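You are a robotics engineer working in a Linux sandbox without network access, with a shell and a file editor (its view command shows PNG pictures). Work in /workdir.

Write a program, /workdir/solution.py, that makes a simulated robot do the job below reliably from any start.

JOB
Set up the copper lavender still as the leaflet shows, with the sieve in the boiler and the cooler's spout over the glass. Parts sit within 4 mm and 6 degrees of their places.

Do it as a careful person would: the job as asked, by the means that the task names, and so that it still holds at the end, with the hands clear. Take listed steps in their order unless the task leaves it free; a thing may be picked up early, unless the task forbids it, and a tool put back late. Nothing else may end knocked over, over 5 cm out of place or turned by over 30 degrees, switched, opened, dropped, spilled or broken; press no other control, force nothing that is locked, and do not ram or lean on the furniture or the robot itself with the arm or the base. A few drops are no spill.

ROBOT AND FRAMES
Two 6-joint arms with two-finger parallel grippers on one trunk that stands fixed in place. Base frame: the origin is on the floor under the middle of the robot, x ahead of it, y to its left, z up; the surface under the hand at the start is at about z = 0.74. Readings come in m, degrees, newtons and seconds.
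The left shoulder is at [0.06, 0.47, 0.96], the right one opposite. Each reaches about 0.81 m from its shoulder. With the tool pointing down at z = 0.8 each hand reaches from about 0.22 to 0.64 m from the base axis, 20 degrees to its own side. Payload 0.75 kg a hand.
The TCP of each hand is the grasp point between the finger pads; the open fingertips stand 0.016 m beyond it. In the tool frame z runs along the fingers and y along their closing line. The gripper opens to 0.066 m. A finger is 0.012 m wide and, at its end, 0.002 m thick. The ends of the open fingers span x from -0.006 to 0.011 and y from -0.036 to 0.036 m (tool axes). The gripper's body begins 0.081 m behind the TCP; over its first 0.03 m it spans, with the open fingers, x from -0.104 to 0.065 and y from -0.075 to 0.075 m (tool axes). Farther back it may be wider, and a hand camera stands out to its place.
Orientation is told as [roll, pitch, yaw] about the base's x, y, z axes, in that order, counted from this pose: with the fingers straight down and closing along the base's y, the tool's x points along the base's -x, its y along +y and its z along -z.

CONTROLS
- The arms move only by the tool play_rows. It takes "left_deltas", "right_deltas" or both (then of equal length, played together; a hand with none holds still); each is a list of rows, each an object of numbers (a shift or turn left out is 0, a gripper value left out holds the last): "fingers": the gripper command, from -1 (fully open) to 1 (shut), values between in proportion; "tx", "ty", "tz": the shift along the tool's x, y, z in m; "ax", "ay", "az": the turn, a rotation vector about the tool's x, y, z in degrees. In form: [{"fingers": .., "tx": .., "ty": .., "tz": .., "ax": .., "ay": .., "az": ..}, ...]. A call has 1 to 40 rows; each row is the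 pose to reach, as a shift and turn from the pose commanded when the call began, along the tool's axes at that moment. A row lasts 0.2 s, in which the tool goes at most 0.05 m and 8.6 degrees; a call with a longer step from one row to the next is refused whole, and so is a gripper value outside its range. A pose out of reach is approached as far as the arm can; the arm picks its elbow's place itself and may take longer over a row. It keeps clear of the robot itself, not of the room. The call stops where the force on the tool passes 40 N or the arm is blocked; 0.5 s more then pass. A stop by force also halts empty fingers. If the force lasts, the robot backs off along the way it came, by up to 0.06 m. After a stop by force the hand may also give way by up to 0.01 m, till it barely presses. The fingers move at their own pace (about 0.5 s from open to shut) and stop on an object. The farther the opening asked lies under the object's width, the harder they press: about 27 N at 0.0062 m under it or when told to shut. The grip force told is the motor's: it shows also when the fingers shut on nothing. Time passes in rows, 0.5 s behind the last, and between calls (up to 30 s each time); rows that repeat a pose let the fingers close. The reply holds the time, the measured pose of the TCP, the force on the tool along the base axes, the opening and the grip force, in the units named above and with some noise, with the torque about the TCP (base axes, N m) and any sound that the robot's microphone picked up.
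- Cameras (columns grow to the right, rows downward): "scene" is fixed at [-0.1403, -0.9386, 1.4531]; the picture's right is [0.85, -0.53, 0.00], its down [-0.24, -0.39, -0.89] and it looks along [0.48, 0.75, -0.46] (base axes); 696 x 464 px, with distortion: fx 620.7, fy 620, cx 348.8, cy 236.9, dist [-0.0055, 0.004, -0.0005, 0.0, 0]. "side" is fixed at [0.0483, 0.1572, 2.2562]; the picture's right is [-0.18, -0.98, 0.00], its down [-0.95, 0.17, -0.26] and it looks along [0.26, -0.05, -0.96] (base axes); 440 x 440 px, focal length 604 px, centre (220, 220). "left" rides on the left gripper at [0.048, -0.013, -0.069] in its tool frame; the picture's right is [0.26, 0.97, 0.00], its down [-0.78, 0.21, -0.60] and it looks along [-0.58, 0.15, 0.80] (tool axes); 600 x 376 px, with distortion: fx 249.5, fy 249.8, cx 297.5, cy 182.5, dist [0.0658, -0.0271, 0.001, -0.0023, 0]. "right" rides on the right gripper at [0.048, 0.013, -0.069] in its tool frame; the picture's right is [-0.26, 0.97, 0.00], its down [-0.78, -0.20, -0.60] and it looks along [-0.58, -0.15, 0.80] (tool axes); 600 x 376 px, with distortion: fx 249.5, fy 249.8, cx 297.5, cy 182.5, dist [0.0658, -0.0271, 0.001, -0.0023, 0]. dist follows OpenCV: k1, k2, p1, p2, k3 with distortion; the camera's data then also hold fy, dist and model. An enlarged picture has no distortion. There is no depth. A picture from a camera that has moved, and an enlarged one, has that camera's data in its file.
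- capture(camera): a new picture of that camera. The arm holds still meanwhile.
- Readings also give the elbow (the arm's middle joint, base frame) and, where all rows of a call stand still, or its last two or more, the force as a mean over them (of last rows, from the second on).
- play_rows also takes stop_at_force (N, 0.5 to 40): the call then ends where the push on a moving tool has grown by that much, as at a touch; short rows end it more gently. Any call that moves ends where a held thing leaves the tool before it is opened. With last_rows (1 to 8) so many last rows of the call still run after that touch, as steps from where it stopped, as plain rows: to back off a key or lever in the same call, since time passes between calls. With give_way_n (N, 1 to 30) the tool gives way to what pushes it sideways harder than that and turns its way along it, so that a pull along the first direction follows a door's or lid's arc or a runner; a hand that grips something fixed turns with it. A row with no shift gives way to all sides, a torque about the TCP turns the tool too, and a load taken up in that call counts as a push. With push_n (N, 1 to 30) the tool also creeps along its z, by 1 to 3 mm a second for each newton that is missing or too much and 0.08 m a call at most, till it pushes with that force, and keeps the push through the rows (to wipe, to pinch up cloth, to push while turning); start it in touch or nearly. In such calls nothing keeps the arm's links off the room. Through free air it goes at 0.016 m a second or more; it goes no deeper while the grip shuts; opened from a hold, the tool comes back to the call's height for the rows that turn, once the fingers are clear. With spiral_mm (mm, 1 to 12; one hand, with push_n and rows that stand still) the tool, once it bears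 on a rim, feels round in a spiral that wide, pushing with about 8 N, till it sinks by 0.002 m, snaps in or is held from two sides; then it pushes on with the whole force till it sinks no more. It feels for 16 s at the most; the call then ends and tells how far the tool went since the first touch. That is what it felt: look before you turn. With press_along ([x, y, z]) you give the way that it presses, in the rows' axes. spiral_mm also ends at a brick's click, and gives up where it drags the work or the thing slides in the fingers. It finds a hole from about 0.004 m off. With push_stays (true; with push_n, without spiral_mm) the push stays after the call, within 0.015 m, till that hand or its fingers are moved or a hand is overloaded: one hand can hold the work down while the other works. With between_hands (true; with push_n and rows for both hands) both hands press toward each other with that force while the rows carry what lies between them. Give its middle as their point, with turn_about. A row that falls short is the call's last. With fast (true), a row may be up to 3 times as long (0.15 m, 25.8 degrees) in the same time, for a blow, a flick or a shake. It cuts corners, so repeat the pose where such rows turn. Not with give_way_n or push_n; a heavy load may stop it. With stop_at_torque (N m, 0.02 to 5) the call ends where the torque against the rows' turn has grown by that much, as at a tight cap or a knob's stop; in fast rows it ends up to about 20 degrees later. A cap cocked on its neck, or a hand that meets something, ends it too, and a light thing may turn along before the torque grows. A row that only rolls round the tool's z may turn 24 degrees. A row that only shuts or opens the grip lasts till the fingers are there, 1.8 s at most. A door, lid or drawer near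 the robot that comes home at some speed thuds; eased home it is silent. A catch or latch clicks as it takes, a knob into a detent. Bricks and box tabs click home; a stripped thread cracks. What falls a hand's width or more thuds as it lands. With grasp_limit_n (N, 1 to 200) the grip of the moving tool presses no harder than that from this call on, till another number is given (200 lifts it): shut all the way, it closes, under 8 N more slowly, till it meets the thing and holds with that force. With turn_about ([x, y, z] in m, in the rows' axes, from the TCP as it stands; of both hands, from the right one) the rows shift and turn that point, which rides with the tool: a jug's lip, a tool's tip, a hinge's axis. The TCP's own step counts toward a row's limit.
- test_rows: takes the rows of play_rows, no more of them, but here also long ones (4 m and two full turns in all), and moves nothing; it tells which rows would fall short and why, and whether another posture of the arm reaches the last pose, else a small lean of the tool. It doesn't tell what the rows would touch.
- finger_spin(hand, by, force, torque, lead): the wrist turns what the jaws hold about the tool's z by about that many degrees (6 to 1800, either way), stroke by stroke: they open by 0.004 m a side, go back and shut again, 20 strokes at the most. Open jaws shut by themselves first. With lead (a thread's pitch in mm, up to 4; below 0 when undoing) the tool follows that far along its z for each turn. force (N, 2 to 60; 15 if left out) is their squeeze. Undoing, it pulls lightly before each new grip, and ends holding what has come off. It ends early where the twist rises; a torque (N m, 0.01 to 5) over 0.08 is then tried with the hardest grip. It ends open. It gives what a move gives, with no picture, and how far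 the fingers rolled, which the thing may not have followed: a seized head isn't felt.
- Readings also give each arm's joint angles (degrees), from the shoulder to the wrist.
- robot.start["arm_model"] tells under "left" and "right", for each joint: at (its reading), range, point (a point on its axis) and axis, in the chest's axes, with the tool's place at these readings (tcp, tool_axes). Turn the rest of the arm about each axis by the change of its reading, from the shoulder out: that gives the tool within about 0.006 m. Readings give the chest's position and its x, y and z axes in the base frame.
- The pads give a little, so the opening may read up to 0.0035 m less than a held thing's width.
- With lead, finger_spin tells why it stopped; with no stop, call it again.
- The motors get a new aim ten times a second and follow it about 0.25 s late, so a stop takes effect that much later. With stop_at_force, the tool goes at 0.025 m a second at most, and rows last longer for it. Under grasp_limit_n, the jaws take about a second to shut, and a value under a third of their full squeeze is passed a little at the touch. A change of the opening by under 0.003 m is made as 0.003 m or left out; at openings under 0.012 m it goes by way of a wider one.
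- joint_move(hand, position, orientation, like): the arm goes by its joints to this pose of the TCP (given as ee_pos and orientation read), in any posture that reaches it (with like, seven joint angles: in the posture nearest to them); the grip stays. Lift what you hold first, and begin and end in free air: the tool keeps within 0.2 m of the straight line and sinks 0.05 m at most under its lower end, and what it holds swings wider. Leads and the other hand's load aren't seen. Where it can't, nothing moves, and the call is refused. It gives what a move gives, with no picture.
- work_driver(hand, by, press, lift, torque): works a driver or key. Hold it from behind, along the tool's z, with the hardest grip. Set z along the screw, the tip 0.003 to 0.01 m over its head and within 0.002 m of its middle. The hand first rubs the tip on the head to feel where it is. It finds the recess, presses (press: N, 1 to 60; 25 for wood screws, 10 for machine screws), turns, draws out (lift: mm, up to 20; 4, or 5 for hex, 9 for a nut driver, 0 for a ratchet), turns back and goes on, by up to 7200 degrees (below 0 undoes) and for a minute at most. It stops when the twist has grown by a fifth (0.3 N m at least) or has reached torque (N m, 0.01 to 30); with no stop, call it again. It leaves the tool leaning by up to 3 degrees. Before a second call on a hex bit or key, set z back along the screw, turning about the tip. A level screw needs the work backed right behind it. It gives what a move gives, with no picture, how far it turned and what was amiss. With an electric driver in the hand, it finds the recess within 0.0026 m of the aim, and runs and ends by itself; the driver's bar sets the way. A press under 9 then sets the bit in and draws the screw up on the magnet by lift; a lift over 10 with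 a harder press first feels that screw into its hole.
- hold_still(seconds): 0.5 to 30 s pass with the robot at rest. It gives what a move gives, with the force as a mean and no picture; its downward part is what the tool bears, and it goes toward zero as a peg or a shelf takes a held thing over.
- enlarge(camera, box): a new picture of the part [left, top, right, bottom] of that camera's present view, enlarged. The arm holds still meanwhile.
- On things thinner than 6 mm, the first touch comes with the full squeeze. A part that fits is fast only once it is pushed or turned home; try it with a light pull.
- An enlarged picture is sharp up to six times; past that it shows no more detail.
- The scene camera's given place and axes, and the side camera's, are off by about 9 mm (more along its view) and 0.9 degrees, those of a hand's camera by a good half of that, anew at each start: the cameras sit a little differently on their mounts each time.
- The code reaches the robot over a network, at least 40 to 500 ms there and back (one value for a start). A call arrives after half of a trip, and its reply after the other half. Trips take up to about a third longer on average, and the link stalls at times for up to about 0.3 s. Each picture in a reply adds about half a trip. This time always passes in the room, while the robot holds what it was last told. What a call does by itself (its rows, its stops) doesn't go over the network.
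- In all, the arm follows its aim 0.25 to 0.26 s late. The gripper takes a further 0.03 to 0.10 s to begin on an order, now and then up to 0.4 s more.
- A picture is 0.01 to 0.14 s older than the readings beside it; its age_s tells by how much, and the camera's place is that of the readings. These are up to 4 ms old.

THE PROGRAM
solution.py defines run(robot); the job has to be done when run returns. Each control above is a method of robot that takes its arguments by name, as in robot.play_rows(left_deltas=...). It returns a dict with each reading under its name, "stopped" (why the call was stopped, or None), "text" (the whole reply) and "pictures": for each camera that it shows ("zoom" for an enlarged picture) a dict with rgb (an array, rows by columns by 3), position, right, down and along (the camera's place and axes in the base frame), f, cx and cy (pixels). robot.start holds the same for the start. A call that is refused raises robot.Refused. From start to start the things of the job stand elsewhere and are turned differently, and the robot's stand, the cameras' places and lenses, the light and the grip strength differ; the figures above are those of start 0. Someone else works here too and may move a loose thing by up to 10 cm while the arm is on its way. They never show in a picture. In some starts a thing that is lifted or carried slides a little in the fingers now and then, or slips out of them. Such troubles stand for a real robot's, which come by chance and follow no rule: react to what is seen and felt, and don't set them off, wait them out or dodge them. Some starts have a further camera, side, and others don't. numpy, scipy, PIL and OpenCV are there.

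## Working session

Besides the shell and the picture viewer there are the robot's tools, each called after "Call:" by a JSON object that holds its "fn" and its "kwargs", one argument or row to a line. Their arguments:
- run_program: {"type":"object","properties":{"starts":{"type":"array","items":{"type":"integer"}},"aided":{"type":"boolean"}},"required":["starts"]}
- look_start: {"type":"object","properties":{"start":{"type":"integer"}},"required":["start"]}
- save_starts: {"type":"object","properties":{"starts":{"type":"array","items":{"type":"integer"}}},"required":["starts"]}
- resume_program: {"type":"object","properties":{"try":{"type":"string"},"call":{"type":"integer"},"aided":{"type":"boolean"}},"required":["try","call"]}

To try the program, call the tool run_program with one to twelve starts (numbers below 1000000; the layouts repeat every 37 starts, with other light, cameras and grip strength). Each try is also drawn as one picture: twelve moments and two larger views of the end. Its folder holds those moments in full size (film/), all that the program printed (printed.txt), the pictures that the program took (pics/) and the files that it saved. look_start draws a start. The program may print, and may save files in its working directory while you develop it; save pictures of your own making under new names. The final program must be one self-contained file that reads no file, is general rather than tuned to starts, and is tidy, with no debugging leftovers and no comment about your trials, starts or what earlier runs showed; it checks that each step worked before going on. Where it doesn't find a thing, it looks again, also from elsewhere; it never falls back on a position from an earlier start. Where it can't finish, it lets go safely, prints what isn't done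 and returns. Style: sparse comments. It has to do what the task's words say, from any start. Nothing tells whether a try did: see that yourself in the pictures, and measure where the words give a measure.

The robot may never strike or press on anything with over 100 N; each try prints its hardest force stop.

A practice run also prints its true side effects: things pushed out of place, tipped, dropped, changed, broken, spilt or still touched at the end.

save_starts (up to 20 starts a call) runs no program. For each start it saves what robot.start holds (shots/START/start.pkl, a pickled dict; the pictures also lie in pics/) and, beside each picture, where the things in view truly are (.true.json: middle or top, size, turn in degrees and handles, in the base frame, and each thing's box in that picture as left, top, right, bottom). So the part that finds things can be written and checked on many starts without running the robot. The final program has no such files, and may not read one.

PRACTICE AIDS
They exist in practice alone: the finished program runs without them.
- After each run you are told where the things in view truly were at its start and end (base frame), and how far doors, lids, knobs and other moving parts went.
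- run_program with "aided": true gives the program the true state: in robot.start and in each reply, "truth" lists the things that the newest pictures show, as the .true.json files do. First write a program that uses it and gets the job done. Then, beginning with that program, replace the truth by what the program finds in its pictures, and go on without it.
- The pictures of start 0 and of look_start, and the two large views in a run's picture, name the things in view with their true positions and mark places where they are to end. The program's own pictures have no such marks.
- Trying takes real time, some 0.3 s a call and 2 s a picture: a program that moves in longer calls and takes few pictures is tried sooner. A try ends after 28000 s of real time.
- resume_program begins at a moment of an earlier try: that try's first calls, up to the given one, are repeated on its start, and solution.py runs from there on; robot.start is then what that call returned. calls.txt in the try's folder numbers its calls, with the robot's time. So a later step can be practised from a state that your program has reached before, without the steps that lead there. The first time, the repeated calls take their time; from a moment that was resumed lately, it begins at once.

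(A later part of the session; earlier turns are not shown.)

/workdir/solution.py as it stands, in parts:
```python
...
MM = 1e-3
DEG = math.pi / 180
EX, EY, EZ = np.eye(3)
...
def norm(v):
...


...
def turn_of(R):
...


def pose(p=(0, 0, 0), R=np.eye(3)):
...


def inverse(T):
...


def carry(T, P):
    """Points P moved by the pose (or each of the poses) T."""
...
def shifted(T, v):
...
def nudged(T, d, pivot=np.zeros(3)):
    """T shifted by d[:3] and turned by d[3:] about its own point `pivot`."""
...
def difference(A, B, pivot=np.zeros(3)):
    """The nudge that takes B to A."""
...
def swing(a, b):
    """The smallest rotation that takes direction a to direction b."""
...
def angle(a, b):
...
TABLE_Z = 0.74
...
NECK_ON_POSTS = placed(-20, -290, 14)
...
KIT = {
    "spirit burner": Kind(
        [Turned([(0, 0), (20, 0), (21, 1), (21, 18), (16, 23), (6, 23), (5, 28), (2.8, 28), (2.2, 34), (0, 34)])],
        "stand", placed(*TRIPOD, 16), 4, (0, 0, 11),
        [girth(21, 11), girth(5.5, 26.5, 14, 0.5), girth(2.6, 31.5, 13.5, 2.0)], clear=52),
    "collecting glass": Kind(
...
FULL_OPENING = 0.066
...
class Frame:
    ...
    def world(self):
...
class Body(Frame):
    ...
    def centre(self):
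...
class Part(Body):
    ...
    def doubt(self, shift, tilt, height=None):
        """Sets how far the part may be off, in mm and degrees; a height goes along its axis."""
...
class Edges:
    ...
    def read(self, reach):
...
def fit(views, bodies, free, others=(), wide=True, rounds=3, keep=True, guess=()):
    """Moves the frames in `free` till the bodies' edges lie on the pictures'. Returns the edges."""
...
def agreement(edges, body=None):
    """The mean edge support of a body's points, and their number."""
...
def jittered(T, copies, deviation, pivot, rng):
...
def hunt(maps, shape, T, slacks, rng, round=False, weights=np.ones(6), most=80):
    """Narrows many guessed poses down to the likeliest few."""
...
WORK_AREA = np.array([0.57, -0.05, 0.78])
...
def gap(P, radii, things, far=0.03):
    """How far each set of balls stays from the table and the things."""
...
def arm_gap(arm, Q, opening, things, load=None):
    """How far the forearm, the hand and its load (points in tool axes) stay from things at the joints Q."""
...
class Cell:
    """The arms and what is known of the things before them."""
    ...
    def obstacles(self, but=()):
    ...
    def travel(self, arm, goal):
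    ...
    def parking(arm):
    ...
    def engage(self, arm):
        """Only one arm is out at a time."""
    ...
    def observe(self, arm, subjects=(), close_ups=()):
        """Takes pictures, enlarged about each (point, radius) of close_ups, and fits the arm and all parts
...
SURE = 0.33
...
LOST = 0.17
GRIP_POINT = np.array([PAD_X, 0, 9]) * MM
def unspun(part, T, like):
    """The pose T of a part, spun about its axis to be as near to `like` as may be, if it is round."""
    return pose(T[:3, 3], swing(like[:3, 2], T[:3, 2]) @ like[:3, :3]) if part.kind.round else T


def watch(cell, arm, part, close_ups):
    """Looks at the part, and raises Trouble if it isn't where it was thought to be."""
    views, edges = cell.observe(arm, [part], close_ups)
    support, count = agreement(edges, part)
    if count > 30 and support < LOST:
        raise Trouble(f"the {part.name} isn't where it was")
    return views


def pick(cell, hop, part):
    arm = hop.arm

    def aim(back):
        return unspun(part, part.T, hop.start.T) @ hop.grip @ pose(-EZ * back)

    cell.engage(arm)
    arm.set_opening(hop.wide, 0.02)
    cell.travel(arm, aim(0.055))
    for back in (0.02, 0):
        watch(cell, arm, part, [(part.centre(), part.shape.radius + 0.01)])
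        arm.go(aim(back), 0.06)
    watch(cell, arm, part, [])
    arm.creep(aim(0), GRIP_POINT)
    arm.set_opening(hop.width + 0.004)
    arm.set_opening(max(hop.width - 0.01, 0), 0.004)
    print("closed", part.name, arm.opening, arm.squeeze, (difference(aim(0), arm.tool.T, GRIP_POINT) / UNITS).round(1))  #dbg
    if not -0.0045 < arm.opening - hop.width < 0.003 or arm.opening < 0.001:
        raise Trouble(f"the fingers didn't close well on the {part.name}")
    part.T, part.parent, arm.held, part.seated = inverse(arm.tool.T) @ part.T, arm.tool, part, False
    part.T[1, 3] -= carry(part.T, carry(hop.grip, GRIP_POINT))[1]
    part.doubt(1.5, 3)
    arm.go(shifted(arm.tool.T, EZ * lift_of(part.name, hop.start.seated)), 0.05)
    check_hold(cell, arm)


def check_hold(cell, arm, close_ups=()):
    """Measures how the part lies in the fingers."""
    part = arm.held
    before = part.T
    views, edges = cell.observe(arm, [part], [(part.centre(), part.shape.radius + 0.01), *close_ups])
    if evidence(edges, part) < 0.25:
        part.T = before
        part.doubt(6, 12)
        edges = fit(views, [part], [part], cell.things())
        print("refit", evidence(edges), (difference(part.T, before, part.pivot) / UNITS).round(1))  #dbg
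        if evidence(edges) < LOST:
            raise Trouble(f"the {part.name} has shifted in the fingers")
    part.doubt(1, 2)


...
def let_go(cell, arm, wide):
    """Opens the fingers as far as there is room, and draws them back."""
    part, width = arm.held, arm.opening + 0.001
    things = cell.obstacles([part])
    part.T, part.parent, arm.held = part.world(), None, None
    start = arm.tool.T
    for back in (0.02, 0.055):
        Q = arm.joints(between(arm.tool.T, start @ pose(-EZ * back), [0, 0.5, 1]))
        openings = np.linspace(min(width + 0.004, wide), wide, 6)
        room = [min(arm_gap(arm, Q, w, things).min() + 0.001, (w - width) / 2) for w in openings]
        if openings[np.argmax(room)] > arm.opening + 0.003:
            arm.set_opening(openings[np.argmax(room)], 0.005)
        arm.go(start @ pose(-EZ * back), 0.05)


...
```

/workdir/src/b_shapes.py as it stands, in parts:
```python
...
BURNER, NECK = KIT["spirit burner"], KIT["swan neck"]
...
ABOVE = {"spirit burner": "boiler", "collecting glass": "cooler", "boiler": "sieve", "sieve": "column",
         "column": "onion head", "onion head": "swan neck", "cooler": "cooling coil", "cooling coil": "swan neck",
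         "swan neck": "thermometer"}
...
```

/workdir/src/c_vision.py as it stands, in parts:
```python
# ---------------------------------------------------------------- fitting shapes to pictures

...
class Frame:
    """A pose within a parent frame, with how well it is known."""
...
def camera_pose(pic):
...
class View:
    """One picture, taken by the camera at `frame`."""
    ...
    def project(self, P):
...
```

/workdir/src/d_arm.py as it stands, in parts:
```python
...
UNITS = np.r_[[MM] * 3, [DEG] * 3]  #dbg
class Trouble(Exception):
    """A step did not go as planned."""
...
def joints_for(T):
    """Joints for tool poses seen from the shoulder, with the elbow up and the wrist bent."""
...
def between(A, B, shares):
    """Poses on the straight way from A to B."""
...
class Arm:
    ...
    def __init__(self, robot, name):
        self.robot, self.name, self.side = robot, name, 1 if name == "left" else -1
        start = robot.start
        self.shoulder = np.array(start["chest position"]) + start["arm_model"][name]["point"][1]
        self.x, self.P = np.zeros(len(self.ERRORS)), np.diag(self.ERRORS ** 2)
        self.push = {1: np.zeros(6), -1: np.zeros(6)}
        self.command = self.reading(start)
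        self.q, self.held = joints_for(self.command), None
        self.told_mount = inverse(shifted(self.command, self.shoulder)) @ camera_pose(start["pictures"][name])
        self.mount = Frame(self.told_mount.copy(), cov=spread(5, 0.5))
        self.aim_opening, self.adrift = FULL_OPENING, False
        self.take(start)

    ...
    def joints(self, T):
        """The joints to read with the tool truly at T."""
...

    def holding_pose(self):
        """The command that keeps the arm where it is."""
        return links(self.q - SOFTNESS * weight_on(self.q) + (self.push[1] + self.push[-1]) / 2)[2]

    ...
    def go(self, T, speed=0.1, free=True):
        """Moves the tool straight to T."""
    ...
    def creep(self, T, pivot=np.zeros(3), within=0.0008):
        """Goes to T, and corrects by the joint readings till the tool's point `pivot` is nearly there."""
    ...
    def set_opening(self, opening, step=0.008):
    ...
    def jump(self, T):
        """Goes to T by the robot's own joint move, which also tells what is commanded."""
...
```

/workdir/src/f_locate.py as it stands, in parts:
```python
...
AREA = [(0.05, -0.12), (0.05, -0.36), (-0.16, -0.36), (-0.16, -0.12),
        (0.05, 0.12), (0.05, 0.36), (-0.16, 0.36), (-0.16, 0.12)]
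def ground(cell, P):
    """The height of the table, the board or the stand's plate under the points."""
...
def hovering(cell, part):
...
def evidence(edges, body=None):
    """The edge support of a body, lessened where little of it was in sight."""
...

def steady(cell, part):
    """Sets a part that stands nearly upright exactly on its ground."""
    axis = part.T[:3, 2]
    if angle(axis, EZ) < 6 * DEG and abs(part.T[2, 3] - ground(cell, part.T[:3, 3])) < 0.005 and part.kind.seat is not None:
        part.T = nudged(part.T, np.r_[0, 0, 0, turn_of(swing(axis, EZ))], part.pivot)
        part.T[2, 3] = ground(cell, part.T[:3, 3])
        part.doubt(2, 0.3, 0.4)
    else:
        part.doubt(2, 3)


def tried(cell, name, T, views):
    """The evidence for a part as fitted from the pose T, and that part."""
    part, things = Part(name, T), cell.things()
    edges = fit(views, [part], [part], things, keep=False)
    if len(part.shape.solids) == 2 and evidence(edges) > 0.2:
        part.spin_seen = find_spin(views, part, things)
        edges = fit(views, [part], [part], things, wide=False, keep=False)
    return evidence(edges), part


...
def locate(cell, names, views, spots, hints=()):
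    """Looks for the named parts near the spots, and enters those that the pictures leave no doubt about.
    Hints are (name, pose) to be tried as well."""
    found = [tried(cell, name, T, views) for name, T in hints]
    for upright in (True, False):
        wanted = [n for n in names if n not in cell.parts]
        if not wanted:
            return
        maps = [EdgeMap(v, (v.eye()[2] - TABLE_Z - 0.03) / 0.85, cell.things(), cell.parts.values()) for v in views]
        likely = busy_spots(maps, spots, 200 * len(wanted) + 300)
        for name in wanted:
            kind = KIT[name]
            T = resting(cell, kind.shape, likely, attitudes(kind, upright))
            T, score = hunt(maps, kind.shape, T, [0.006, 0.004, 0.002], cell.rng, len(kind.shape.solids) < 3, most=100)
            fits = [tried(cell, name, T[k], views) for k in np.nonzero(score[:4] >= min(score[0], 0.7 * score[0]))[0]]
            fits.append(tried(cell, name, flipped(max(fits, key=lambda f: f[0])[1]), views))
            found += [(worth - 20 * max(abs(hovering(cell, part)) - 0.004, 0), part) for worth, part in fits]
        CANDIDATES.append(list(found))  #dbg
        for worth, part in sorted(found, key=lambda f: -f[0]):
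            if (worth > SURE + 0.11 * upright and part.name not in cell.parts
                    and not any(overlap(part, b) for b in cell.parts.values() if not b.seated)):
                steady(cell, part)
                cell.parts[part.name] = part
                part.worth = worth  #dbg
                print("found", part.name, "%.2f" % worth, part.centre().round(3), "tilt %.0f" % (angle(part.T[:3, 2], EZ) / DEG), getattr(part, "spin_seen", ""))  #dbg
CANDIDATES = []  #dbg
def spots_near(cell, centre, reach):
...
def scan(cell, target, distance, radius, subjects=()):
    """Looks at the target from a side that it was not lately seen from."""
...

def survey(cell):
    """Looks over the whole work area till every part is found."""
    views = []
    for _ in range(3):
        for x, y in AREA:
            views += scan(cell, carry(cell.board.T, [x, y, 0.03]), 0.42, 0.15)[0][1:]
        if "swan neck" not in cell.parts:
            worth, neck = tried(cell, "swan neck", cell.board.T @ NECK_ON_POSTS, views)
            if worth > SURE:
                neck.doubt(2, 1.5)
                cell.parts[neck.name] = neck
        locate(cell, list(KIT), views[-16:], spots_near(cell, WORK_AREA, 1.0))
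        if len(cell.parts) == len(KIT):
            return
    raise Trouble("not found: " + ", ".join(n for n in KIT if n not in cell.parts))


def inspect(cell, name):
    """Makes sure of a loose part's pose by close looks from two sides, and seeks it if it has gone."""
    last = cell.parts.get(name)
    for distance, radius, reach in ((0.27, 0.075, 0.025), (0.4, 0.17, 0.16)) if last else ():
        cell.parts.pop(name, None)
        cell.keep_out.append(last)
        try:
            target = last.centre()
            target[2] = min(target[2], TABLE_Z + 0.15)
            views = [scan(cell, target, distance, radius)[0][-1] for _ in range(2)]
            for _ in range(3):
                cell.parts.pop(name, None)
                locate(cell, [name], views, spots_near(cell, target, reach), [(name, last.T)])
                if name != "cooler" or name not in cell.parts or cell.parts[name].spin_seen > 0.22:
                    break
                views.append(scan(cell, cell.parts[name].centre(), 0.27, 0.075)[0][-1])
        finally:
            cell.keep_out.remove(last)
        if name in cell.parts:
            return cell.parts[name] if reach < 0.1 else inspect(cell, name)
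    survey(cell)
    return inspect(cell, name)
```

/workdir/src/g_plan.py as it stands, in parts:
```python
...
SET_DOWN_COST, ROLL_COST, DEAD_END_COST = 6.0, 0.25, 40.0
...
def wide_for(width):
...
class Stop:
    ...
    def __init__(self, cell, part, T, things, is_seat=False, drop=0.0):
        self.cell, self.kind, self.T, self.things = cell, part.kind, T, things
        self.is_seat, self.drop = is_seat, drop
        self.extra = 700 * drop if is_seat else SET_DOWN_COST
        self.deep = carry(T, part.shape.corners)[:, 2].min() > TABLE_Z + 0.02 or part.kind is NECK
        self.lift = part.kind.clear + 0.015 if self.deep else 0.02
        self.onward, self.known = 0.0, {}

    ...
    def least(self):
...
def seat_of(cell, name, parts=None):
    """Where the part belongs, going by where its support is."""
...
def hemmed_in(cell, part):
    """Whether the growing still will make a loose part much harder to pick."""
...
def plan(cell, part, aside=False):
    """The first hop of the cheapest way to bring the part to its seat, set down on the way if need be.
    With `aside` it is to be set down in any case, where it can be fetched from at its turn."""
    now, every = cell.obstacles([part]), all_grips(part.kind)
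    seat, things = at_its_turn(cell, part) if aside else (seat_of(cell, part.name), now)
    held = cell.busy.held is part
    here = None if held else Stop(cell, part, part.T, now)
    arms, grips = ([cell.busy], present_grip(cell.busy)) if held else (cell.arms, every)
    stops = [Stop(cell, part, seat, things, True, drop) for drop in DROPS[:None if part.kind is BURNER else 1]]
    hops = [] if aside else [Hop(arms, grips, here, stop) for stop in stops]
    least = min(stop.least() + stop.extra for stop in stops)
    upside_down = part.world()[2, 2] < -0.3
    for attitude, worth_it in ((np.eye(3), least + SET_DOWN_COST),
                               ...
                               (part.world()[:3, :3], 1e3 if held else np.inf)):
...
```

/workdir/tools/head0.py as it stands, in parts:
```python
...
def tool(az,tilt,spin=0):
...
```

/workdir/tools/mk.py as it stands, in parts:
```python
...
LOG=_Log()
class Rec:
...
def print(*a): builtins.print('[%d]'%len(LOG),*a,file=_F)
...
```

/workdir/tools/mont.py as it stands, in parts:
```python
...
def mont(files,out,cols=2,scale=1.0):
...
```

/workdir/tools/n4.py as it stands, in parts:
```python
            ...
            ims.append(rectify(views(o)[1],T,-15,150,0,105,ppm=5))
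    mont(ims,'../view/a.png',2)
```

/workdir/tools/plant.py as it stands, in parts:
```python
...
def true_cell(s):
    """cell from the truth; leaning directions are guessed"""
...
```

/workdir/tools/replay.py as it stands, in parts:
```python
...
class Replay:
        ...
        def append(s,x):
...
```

```bash
cd /workdir; sed -i 's/self.extra = 700 \* drop/self.extra = 500 * drop/' src/g_plan.py; python - <<'E'
f='src/f_locate.py'; s=open(f).read()
i=s.index('def steady('); j=s.index('def tried(')
s=s[:i]+'''def steady(cell, part):
    """Sets a part that stands nearly upright on the table or the board exactly on its ground."""
    axis, level = part.T[:3, 2], ground(cell, part.T[:3, 3])
    if angle(axis, EZ) < 6 * DEG and abs(part.T[2, 3] - level) < 0.005 and level < TABLE_Z + 0.02 and part.kind is not NECK:
        part.T = nudged(part.T, np.r_[0, 0, 0, turn_of(swing(axis, EZ))], part.pivot)
        part.T[2, 3] = level
        part.doubt(2, 0.3, 0.4)
    else:
        part.doubt(2, 3)


'''+s[j:]
s=s.replace('''    Hints are (name, pose) to be tried as well."""
    found = [tried(cell, name, T, views) for name, T in hints]
''','''    Hints are poses near which the first of them may be too, on the ground or not."""
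    found = [tried(cell, names[0], T, views) for T in hints]
''')
s=s.replace('''        CANDIDATES.append''','''        if len(hints) and not upright:
            shape = KIT[names[0]].shape
            T = jittered(np.array(hints), 3000, np.r_[[0.01] * 3, [25 * DEG] * 3], shape.centre, cell.rng)
            T = hunt(maps, shape, T, [0.006, 0.004, 0.002], cell.rng, len(shape.solids) < 3)[0]
            found += [tried(cell, names[0], M, views) for M in T[:3]]
        CANDIDATES.append''')
i=s.index('def survey(')
s=s[:i]+'''def survey(cell):
    """Looks over the whole work area till every part is found."""
    views = []
    for distance in (0.42, 0.42, 0.34):
        for x, y in AREA:
            views += scan(cell, carry(cell.board.T, [x, y, 0.03]), distance, 0.15)[0][1:]
        if "swan neck" not in cell.parts:
            worth, neck = tried(cell, "swan neck", cell.board.T @ NECK_ON_POSTS, views)
            if worth > SURE:
                neck.doubt(2, 1.5)
                cell.parts[neck.name] = neck
        views = views[-16:]
        locate(cell, list(KIT), views, spots_near(cell, WORK_AREA, 1.0))
        if len(cell.parts) == len(KIT):
            return
    raise Trouble("not found: " + ", ".join(n for n in KIT if n not in cell.parts))


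def seek(cell, last, target, distance, radius, reach, hints=()):
    """Looks for a part within `reach` of the target, from two sides or more. Returns it if it is there."""
    views, part, cell.sought = [], None, last
    try:
        for looks in (2, 1, 1):
            views += [scan(cell, target, distance, radius)[0][-1] for _ in range(looks)]
            locate(cell, [last.name], views, spots_near(cell, target, reach), hints)
            part = cell.parts.pop(last.name, None)
            if part is None or part.name != "cooler" or part.spin_seen > 0.22:
                break
    finally:
        cell.sought = None
    return part


def inspect(cell, name):
    """Makes sure of a part's pose by close looks, and seeks it farther and farther off if it has gone."""
    for _ in range(3):
        if name not in cell.parts:
            survey(cell)
        last = cell.parts.pop(name)
        part = seek(cell, last, last.centre(), 0.27, max(0.075, last.shape.radius + 0.02), 0.025, [last.T])
        if part:
            cell.parts[name] = part
            return part
        part = seek(cell, last, np.r_[last.centre()[:2], TABLE_Z + 0.03], 0.4, 0.17, 0.16)
        if part:
            cell.parts[name] = part
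    raise Trouble(f"the {name} can't be made out")
'''
open(f,'w').write(s)
E
cat > src/h_handle.py <<'E'
# ---------------------------------------------------------------- picking and putting down

def unspun(part, T, like):
    """The pose T of a part, spun about its axis to be as near to `like` as may be, if it is round."""
    return pose(T[:3, 3], swing(like[:3, 2], T[:3, 2]) @ like[:3, :3]) if part.kind.round else T


def watch(cell, arm, part, close_up=True):
    """Looks at the part, and raises Trouble if it isn't where it was thought to be."""
    cell.observe(arm, [part], [(part.centre(), part.shape.radius + 0.01)] if close_up else [])
    if part.misses:
        raise Trouble(f"the {part.name} isn't where it was")


def pick(cell, hop, part):
    arm = hop.arm

    def aim(back):
        return unspun(part, part.T, hop.start.T) @ hop.grip @ pose(-EZ * back)

    cell.engage(arm)
    arm.set_opening(wide_for(hop.width), 0.02)
    cell.travel(arm, aim(0.055))
    for back in (0.02, 0):
        watch(cell, arm, part)
        arm.go(aim(back), 0.06)
    watch(cell, arm, part, close_up=False)
    arm.creep(aim(0), GRIP_POINT)
    arm.set_opening(hop.width + 0.004)
    arm.set_opening(max(hop.width - 0.01, 0), 0.004)
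    print("closed", part.name, arm.opening, arm.squeeze, (difference(aim(0), arm.tool.T, GRIP_POINT) / UNITS).round(1))  #dbg
    if not -0.0045 < arm.opening - hop.width < 0.003 or arm.opening < 0.001:
        raise Trouble(f"the fingers didn't close well on the {part.name}")
    part.T, part.parent, arm.held, part.seated = inverse(arm.tool.T) @ part.T, arm.tool, part, False
    part.T[1, 3] -= carry(part.T, carry(hop.grip, GRIP_POINT))[1]
    part.as_planned, arm.held_width = part.T, arm.opening
    arm.go(shifted(arm.tool.T, EZ * hop.start.lift), 0.05)
    check_hold(cell, arm)


def slip(slide, pivot):
    """The spread of a held part's pose, which mostly slides along the pads and pivots between them."""
    return np.diag(np.r_[np.array([slide, 0.7, slide]) * MM, np.array([1.5, pivot, 1.5]) * DEG] ** 2)


def check_hold(cell, arm, must_see=True):
    """Measures how the part lies in the fingers, and raises Trouble if that calls for a new plan."""
    part = arm.held
    if not arm.still_holds():
        raise Trouble(f"the {part.name} has slipped out")
    before, part.pivot, part.cov = part.T, carry(inverse(part.T), GRIP_POINT), slip(1.5, 2)
    views, edges = cell.observe(arm, [part], [(part.centre(), part.shape.radius + 0.01)])
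    worth, best = evidence(edges, part), part.T
    for pivot in np.array([0, 18, -18, 36, -36, 54, -54, 72, -72, 90, -90]) * DEG:
        part.T, part.cov = nudged(before, np.r_[0, 0, 0, EY * pivot], part.pivot), slip(5, 8)
        fit(views[:1], [part], [part], cell.things(), rounds=2, keep=False)
        rival = evidence(fit(views, [part], [part], cell.things(), wide=False, rounds=2, keep=False))
        if rival > worth + 0.04:
            print("rival", pivot / DEG, "%.2f > %.2f" % (rival, worth), (difference(part.T, before, part.pivot) / UNITS).round(1))  #dbg
            worth, best = rival, part.T
        if worth > 0.4:
            break
    part.T = best if worth > 0.25 else before
    moved = difference(part.T, unspun(part, part.as_planned, part.T), part.pivot)
    part.pivot, part.misses = part.shape.centre, 0
    if worth <= 0.25 and must_see:
        raise Trouble(f"the {part.name} can't be made out in the fingers")
    if norm(moved[:3]) > 0.003 or norm(moved[3:]) > 5 * DEG:
        part.as_planned = part.T
        raise Trouble(f"the {part.name} has shifted in the fingers")


def put_down(cell, hop, part):
    arm, end = hop.arm, hop.end
    depth = part.kind.depth if end.deep else 0

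    def aim(height):
        T = seat_of(cell, part.name) if end.is_seat else end.T
        return shifted(unspun(part, T, hop.tool_at_end @ part.T), EZ * height) @ inverse(part.T)

    def lag(height):
        return difference(arm.tool.T, aim(height), part.T[:3, 3])[2]

    cell.travel(arm, aim(end.lift))
    check_hold(cell, arm, end.deep)
    above = max(depth + 0.004, end.drop)
    arm.creep(aim(end.lift), part.T[:3, 3], 0.002)
    arm.go(aim(above), 0.05)
    if end.deep:
        check_hold(cell, arm)
        arm.creep(aim(above), part.T[:3, 3])
    for height in [*np.arange(depth - 0.012, 0.008, -0.025), end.drop] if above > end.drop else []:
        arm.go(aim(height - 0.001), 0.03, free=False)
        if lag(height) > 0.0012:
            arm.go(aim(height - 0.001 - min(lag(height), 0.004)), 0.03, free=False)
        if end.deep:
            check_hold(cell, arm)
            print("down", part.name, height, (difference(arm.tool.T, aim(height), part.T[:3, 3]) / UNITS).round(1))  #dbg
            if lag(height) > 0.0045:
                raise Trouble(f"the {part.name} doesn't go in")
    print("let go", part.name, (difference(arm.tool.T, aim(end.drop), part.T[:3, 3]) / UNITS).round(1))  #dbg
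    rest = aim(0) @ part.T
    part.T, part.parent, arm.held = part.world(), None, None
    try:
        withdraw(cell, arm)
    finally:
        part.T = rest
        part.doubt(2, 3)
    if end.is_seat:
        watch(cell, arm, part)
        confirm(cell, part)


def withdraw(cell, arm):
    """Opens the fingers as far as there is room, and draws them back."""
    things, start = cell.obstacles(), arm.tool.T
    openings = np.linspace(min(arm.opening + 0.005, FULL_OPENING), wide_for(arm.opening + 0.001), 6)
    for back in (0.02, 0.055):
        Q = arm.joints(between(arm.tool.T, start @ pose(-EZ * back), [0, 0.5, 1]))
        room = [arm_gap(arm, Q, w, things).min() for w in openings]
        if openings[np.argmax(room)] > arm.opening + 0.003:
            arm.set_opening(openings[np.argmax(room)], 0.005)
        arm.go(start @ pose(-EZ * back), 0.05)


def confirm(cell, part):
    """Notes whether the part sits in its seat, and returns that."""
    T = part.world()
    d = difference(T, unspun(part, seat_of(cell, part.name), T), part.pivot)
    part.seated = norm(d[:3]) < 0.003 and norm(d[3:]) < 4 * DEG
    print("misfit", part.name, (d / UNITS).round(1), part.seated) if norm(d[:3]) < 0.03 else None  #dbg
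    if part.seated:
        part.doubt(0.6, 0.5)
    return part.seated


def recover(cell):
    """Brings the working arm clear of everything, whatever it was doing."""
    arm, part = cell.busy, cell.busy.held
    if part and not arm.still_holds():
        part.T, part.parent, arm.held = part.world(), None, None
        if norm((part.centre() - cell.stand.centre())[:2]) > 0.12:
            part.T = shifted(part.T, -EZ * hovering(cell, part))
        part.doubt(3, 7)
    load = carry(part.T, part.shape.skin(0.01)) if arm.held else None
    rises = np.arange(0, 0.11, 0.01)
    Q = arm.joints(shifted(arm.tool.T, np.outer(rises, EZ)))
    clear = np.minimum(arm_gap(arm, Q, arm.opening, cell.things([arm.held]), load), 0.012)
    if clear[0] < 0.012 and arm.held:
        arm.go(shifted(arm.tool.T, EZ * rises[np.argmax(np.where(Q[:, 2] > 20 * DEG, clear, -1))]), 0.04)
    elif clear[0] < 0.012:
        withdraw(cell, arm)
    if arm.adrift:
        arm.jump(shifted(arm.holding_pose(), arm.shoulder))
E
cat > src/i_job.py <<'E'
# ---------------------------------------------------------------- the job

MOST_TROUBLES = 14


class Job:
    """Works through the parts in the leaflet's order, one move at a time."""

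    def __init__(self, robot):
        self.cell, self.mishaps = Cell(robot), (Trouble, robot.Refused, np.linalg.LinAlgError)
        self.moves, self.troubles = collections.Counter(), collections.Counter()
        self.aside, self.fumbles, self.reviews = False, 0, 0

    def undone(self):
        return [n for n in KIT if n not in self.cell.parts or not self.cell.parts[n].seated]

    def review(self):
        """Looks the still over from three sides. Parts that seem to be off count as undone again."""
        cell = self.cell
        parts = [part for part in cell.parts.values() if part.seated]
        target = np.mean([part.centre() for part in parts], 0)
        for part in parts:
            part.doubt(1.5, 2)
        edges = [e for _ in range(3) for e in scan(cell, target, 0.33, 0.14, parts)[1]]
        for part in parts:
            support, count = agreement(edges, part)
            part.seated = confirm(cell, part) and (count < 60 or support > LOST)
            part.misses = 0

    def choose(self):
        """The part to pick next, and whether it is only to be put aside. None if it is in its place already."""
        cell, name = self.cell, self.undone()[0]
        if any(part.seated and part.misses > 1 for part in cell.parts.values()):
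            self.review()
            name = self.undone()[0]
        for other in KIT:
            part = cell.parts.get(other)
            if other != name and (part is None or part.misses and not part.seated):
                inspect(cell, other)
        part = inspect(cell, name)
        if confirm(cell, part):
            return None, False
        top = name
        while top in ABOVE and cell.parts[ABOVE[top]].seated:
            top = ABOVE[top]
        in_the_way = [top] if top != name else [n for n in self.undone()[1:] if not self.moves[n] and hemmed_in(cell, cell.parts[n])]
        return (inspect(cell, in_the_way[0]), True) if in_the_way else (part, False)

    def move(self):
        cell = self.cell
        part = cell.busy.held
        if part:
            self.fumbles += 1
            hop = plan(cell, part, self.aside or self.fumbles > 4)
        else:
            part, self.aside = self.choose()
            if part is None:
                return
            self.moves[part.name] += 1
            print("=====", part.name, "aside" * self.aside, LOG.t)  #dbg
            self.fumbles, hop = 0, plan(cell, part, self.aside)
            pick(cell, hop, part)
        put_down(cell, hop, part)

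    def attempt(self, step):
        """Does the step. Where it goes wrong, says so and gets clear. Returns whether it went well."""
        try:
            step()
            return True
        except self.mishaps as mishap:
            print(mishap)
        for _ in range(2):
            try:
                recover(self.cell)
                break
            except self.mishaps as mishap:
                print(mishap)
        return False

    def assemble(self):
        """Returns whether the still stands complete."""
        if not any(self.attempt(self.cell.start) for _ in range(2)):
            return False
        for _ in range(2):
            if self.attempt(lambda: survey(self.cell)):
                break
        for _ in range(4):
            while self.undone():
                name = self.undone()[0]
                self.troubles[name] += not self.attempt(self.move)
                if self.troubles[name] > MOST_TROUBLES or self.moves[name] > MOST_TROUBLES:
                    return False
            if self.attempt(self.review) and not self.undone():
                return True
        return False

    def lay_down(self):
        """Sets down what is still held: at a free spot if it can, else straight below."""
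        cell, arm = self.cell, self.cell.busy
        for _ in range(3):
            if arm.held:
                self.attempt(lambda: put_down(cell, plan(cell, arm.held, True), arm.held))
        if arm.held:
            part = arm.held
            falls = np.arange(0, 0.4, 0.003)
            skin = carry(shifted(part.world(), -np.outer(falls, EZ)), part.shape.skin(0.01))
            arm.go(shifted(arm.tool.T, -EZ * falls[np.argmax(gap(skin, 0, cell.things([part])) < 0.002)]), 0.04, free=False)
            part.T, part.parent, arm.held = part.world(), None, None
            withdraw(cell, arm)

    def park(self):
        self.cell.travel(self.cell.busy, self.cell.parking(self.cell.busy))


def run(robot):
    job = Job(robot)
    done = job.assemble()
    job.attempt(job.lay_down)
    job.attempt(job.park)
    print("The still is set up." if done else "Not done: " + (", ".join(job.undone()) or "the last check"))
E
python - <<'E'
f='/workdir/src/d_arm.py'; s=open(f).read()
s=s.replace('''    def holding_pose(self):''','''    def still_holds(self):
        return self.opening > max(self.held_width - 0.006, 0.35 * self.held_width)

    def holding_pose(self):''').replace("self.q, self.held = joints_for(self.command), None","self.q, self.held, self.held_width = joints_for(self.command), None, 0")
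open(f,'w').write(s)
f='/workdir/src/h_handle.py'; s=open(f).read()
s=s.replace('''    T = part.world()
    d = difference(T, unspun''','''    T = part.world()
    d = difference(T, unspun''')
open(f,'w').write(s)
E
cat > tools/x6.py <<'E'
_run=run
def run(robot):
    import traceback,resource
    t0=time.time()
    try: _run(Rec(robot))
    except Exception: builtins.print(traceback.format_exc()[-300:]); print(traceback.format_exc())
    print('t',time.time()-t0,time.process_time(),LOG.t,resource.getrusage(0).ru_maxrss/1e3)
E
python tools/mk.py tools/x6.py; python -m pyflakes solution.py 2>&1 | head; df -h /workdir | tail -1; du -sh runs
```

```text
python3.13: No module named pyflakes
/dev/vda        252G  3.1G   79G   4% /
1.5G	runs
```

```bash
cd /workdir; python - <<'E'
def sub(f,a,b):
    s=open(f).read(); assert s.count(a)==1,(f,a,s.count(a)); open(f,'w').write(s.replace(a,b))
f='src/i_job.py'
s=open(f).read(); i=s.index('        cell, name = self.cell, self.undone()[0]'); j=s.index('    def move(self)')
s=s[:i]+'''        cell = self.cell
        if len(cell.parts) < len(KIT):
            survey(cell)
        if any(part.seated and part.misses > 1 for part in cell.parts.values()):
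            self.review()
        name, *later = self.undone()
        for other in later:
            if cell.parts[other].misses:
                inspect(cell, other)
        part, top = inspect(cell, name), name
        if confirm(cell, part):
            return None, False
        while top in ABOVE and over_seat(cell, cell.parts[ABOVE[top]], 0.02):
            top = ABOVE[top]
        if top == name:
            top = next((n for n in later if not self.moves[n] and hemmed_in(cell, cell.parts[n])), name)
        return (part, False) if top == name else (inspect(cell, top), True)

'''+s[j:]
s=s.replace("self.aside, self.fumbles, self.reviews = False, 0, 0","self.aside, self.fumbles = False, 0")
open(f,'w').write(s)
f='src/h_handle.py'
sub(f,'''        if norm((part.centre() - cell.stand.centre())[:2]) > 0.12:
            part.T = shifted(part.T, -EZ * hovering(cell, part))
''','''        below = shifted(part.T, -EZ * hovering(cell, part))
        part.T = seat_of(cell, part.name) if over_seat(cell, part, 0.04) else below
''')
sub(f,'''def recover(cell):''','''def over_seat(cell, part, within):
    """Whether the part is about in its seat, or above it."""
    d = part.centre() - carry(seat_of(cell, part.name), part.shape.centre)
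    return norm(d[:2]) < within and d[2] > -0.01


def recover(cell):''')
sub(f,"room = [arm_gap(arm, Q, w, things).min() for w in openings]","room = [arm_gap(arm, Q, w, things).min() + 0.03 * w for w in openings]")
f='src/g_plan.py'
sub(f,'''    least = min(stop.least() + stop.extra for stop in stops)
''','''    least = min([stop.least() + stop.extra for stop in stops] + [DEAD_END_COST])
    if least == DEAD_END_COST and not held:
        raise Trouble(f"the place of the {part.name} is out of reach")
''')
E
python tools/mk.py tools/x6.py; python - <<'E'
import ast,builtins,sys
src=open('/workdir/solution.py').read(); compile(src,'s','exec')
import symtable
t=symtable.symtable(src,'s','exec'); top={s.get_name() for s in t.get_symbols() if s.is_assigned() or s.is_imported() or s.is_namespace()}
def walk(t):
    for s in t.get_symbols():
        if s.is_global() and s.get_name() not in top and not hasattr(builtins,s.get_name()): print('undefined',t.get_name(),s.get_name())
    for c in t.get_children(): walk(c)
walk(t)
E
cd tools; export OMP_NUM_THREADS=1 OPENBLAS_NUM_THREADS=1; (python plant.py $(seq 0 2 36) > /tmp/p0.txt &  python plant.py $(seq 1 2 36) > /tmp/p1.txt; wait); cat /tmp/p0.txt /tmp/p1.txt | awk '{c=0; for(i=1;i<=NF;i++) if($i=="cost") c=$(i+1); if((c>5 && $2!="spirit") || c>14 || $2=="FAIL" || $2=="HEMMED" || /set down/) print}' | sort -n -s -k1,1
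```

```text
1 thermometer  right seat cost 8.3 width 30 tilts 50u 50u drop 0.0 [  80. -166.] [ 53. -37.]
3 onion head  left seat cost 5.1 width 62 tilts 44o 80u drop 0.0 [78. 78.] [ 58. 115.]
4 cooler  right set down [ 0.34 -0.01  0.74] tilt 0 cost 7.5 width 52 tilts 20o 20o drop 0.0 [ 57. 127.] [64. 74.]
7 cooler  right set down [ 0.34 -0.09  0.74] tilt 0 cost 7.8 width 52 tilts 22o 70u drop 0.0 [ 107. -139.] [  89. -140.]
8 cooler  right set down [ 0.34 -0.01  0.74] tilt 0 cost 7.9 width 52 tilts 20u 20u drop 0.0 [ 63. -14.] [  64. -106.]
9 cooler  right set down [ 0.34 -0.09  0.74] tilt 0 cost 8.1 width 52 tilts 50o 50o drop 0.0 [  68. -101.] [ 77. -48.]
9 swan neck  right seat cost 6.4 width 12 tilts 63u 63u drop 0.0 [60. 55.] [ 45. -67.]
9 thermometer  right set down [ 0.33 -0.08  0.74] tilt 0 cost 6.8 width 30 tilts 0o 0o drop 0.0 [77. -4.] [87. -5.]
11 cooler  right set down [ 0.52 -0.43  0.74] tilt 0 cost 7.9 width 52 tilts 20o 20o drop 0.0 [  54. -131.] [ 81. -49.]
13 cooler  right set down [ 0.52 -0.52  0.74] tilt 0 cost 7.4 width 52 tilts 20o 20o drop 0.0 [  56. -129.] [ 73. -36.]
15 thermometer  right set down [ 0.32 -0.07  0.75] tilt 90 cost 12.2 width 30 tilts 40o 50u drop 0.0 [132.  26.] [ 83. 133.]
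16 HEMMED cooling coil
16 cooling coil  right set down [ 0.51 -0.54  0.74] tilt 0 cost 7.9 width 22 tilts 50o 50o drop 0.0 [ 60. 115.] [94. 50.]
16 thermometer  right seat cost 6.6 width 30 tilts 40o 40o drop 0.0 [88. 11.] [ 46. 133.]
18 spirit burner  right seat cost 16.1 width 5 tilts 50o 50o drop 0.019 [100.  54.] [ 49. 144.]
18 column  left seat cost 7.0 width 56 tilts 50o 50o drop 0.0 [  63. -100.] [  41. -157.]
20 cooler  right set down [ 0.34 -0.19  0.74] tilt 0 cost 7.6 width 52 tilts 50o 50o drop 0.0 [ 79. -68.] [90. 37.]
21 thermometer  right seat cost 9.0 width 30 tilts 50u 50u drop 0.0 [139. 167.] [41.  6.]
23 cooler  right set down [ 0.52 -0.52  0.74] tilt 0 cost 7.5 width 52 tilts 20o 20o drop 0.0 [  58. -129.] [ 70. -28.]
26 cooler  right set down [0.34 0.   0.74] tilt 0 cost 10.5 width 52 tilts 40u 40u drop 0.0 [ 39. -30.] [  73. -108.]
27 onion head  left seat cost 6.0 width 62 tilts 36o 90u drop 0.0 [ 65. -16.] [  66. -130.]
28 thermometer  right seat cost 5.2 width 30 tilts 55u 55u drop 0.0 [ 129. -162.] [ 50. -16.]
29 cooler  right set down [0.34 0.01 0.74] tilt 0 cost 8.9 width 52 tilts 40u 40u drop 0.0 [ 53. -46.] [92. 95.]
31 thermometer  right set down [0.32 0.09 0.75] tilt 90 cost 12.3 width 30 tilts 40o 50u drop 0.0 [117.  28.] [ 75. 104.]
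32 cooling coil  right seat cost 6.9 width 22 tilts 11o 85u drop 0.0 [54.  7.] [  58. -119.]
32 swan neck  right seat cost 6.4 width 12 tilts 63u 63u drop 0.0 [60. 55.] [ 45. -67.]
33 cooler  right set down [ 0.52 -0.46  0.74] tilt 0 cost 8.1 width 52 tilts 40o 40o drop 0.0 [  65. -109.] [ 72. -44.]
34 spirit burner  right seat cost 14.9 width 5 tilts 45o 45o drop 0.015 [ 48. 147.] [ 58. 139.]
34 boiler  left set down [0.38 0.   0.74] tilt 0 cost 8.1 width 56 tilts 65u 65u drop 0.0 [ 74. 129.] [ 84. 129.]
34 sieve  left set down [0.38 0.   0.74] tilt 0 cost 7.2 width 13 tilts 10o 10o drop 0.0 [100. 121.] [ 65. 127.]
34 column  left set down [0.38 0.   0.74] tilt 0 cost 9.4 width 56 tilts 45o 45o drop 0.0 [ 53. 137.] [80. 70.]
34 onion head  left seat cost 6.7 width 22 tilts 80u 80u drop 0.0 [ 87. 141.] [44. 98.]
35 spirit burner  left seat cost 16.3 width 5 tilts 50o 50o drop 0.019 [78. 69.] [ 45. 148.]
36 HEMMED cooling coil
36 cooling coil  right set down [0.45 0.   0.75] tilt 0 cost 7.1 width 22 tilts 35u 35u drop 0.0 [56.  1.] [81.  1.]
36 boiler  left set down [ 0.33 -0.1   0.74] tilt 0 cost 8.2 width 56 tilts 50o 50o drop 0.0 [  56. -129.] [ 78. -79.]
```

```bash
cd /workdir/tools; export OMP_NUM_THREADS=1 OPENBLAS_NUM_THREADS=1; cat > e1.py <<'E'
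from plant import *
ims=[]
for s in range(37):
    st=start(s)
    if 'side' in st['pictures'] and s in(0,9,18,34,36,35,32,22,15):
        c=true_cell(s); pic=st['pictures']['side']; v=View(pic,Frame(camera_pose(pic))); im=v.rgb.copy()
        P=carry(c.board.T,np.array([[-.27,-.55,0],[-.27,.55,0],[.17,.55,0],[.17,-.55,0]]))
        cv2.polylines(im,[v.project(P).astype(np.int32)],True,(255,0,0),1); cv2.putText(im,str(s),(4,16),0,.6,(255,255,255),2); ims.append(im)
mont(ims[:6],'../view/a.png',3)
E
python e1.py
```

```text
(no output)
```

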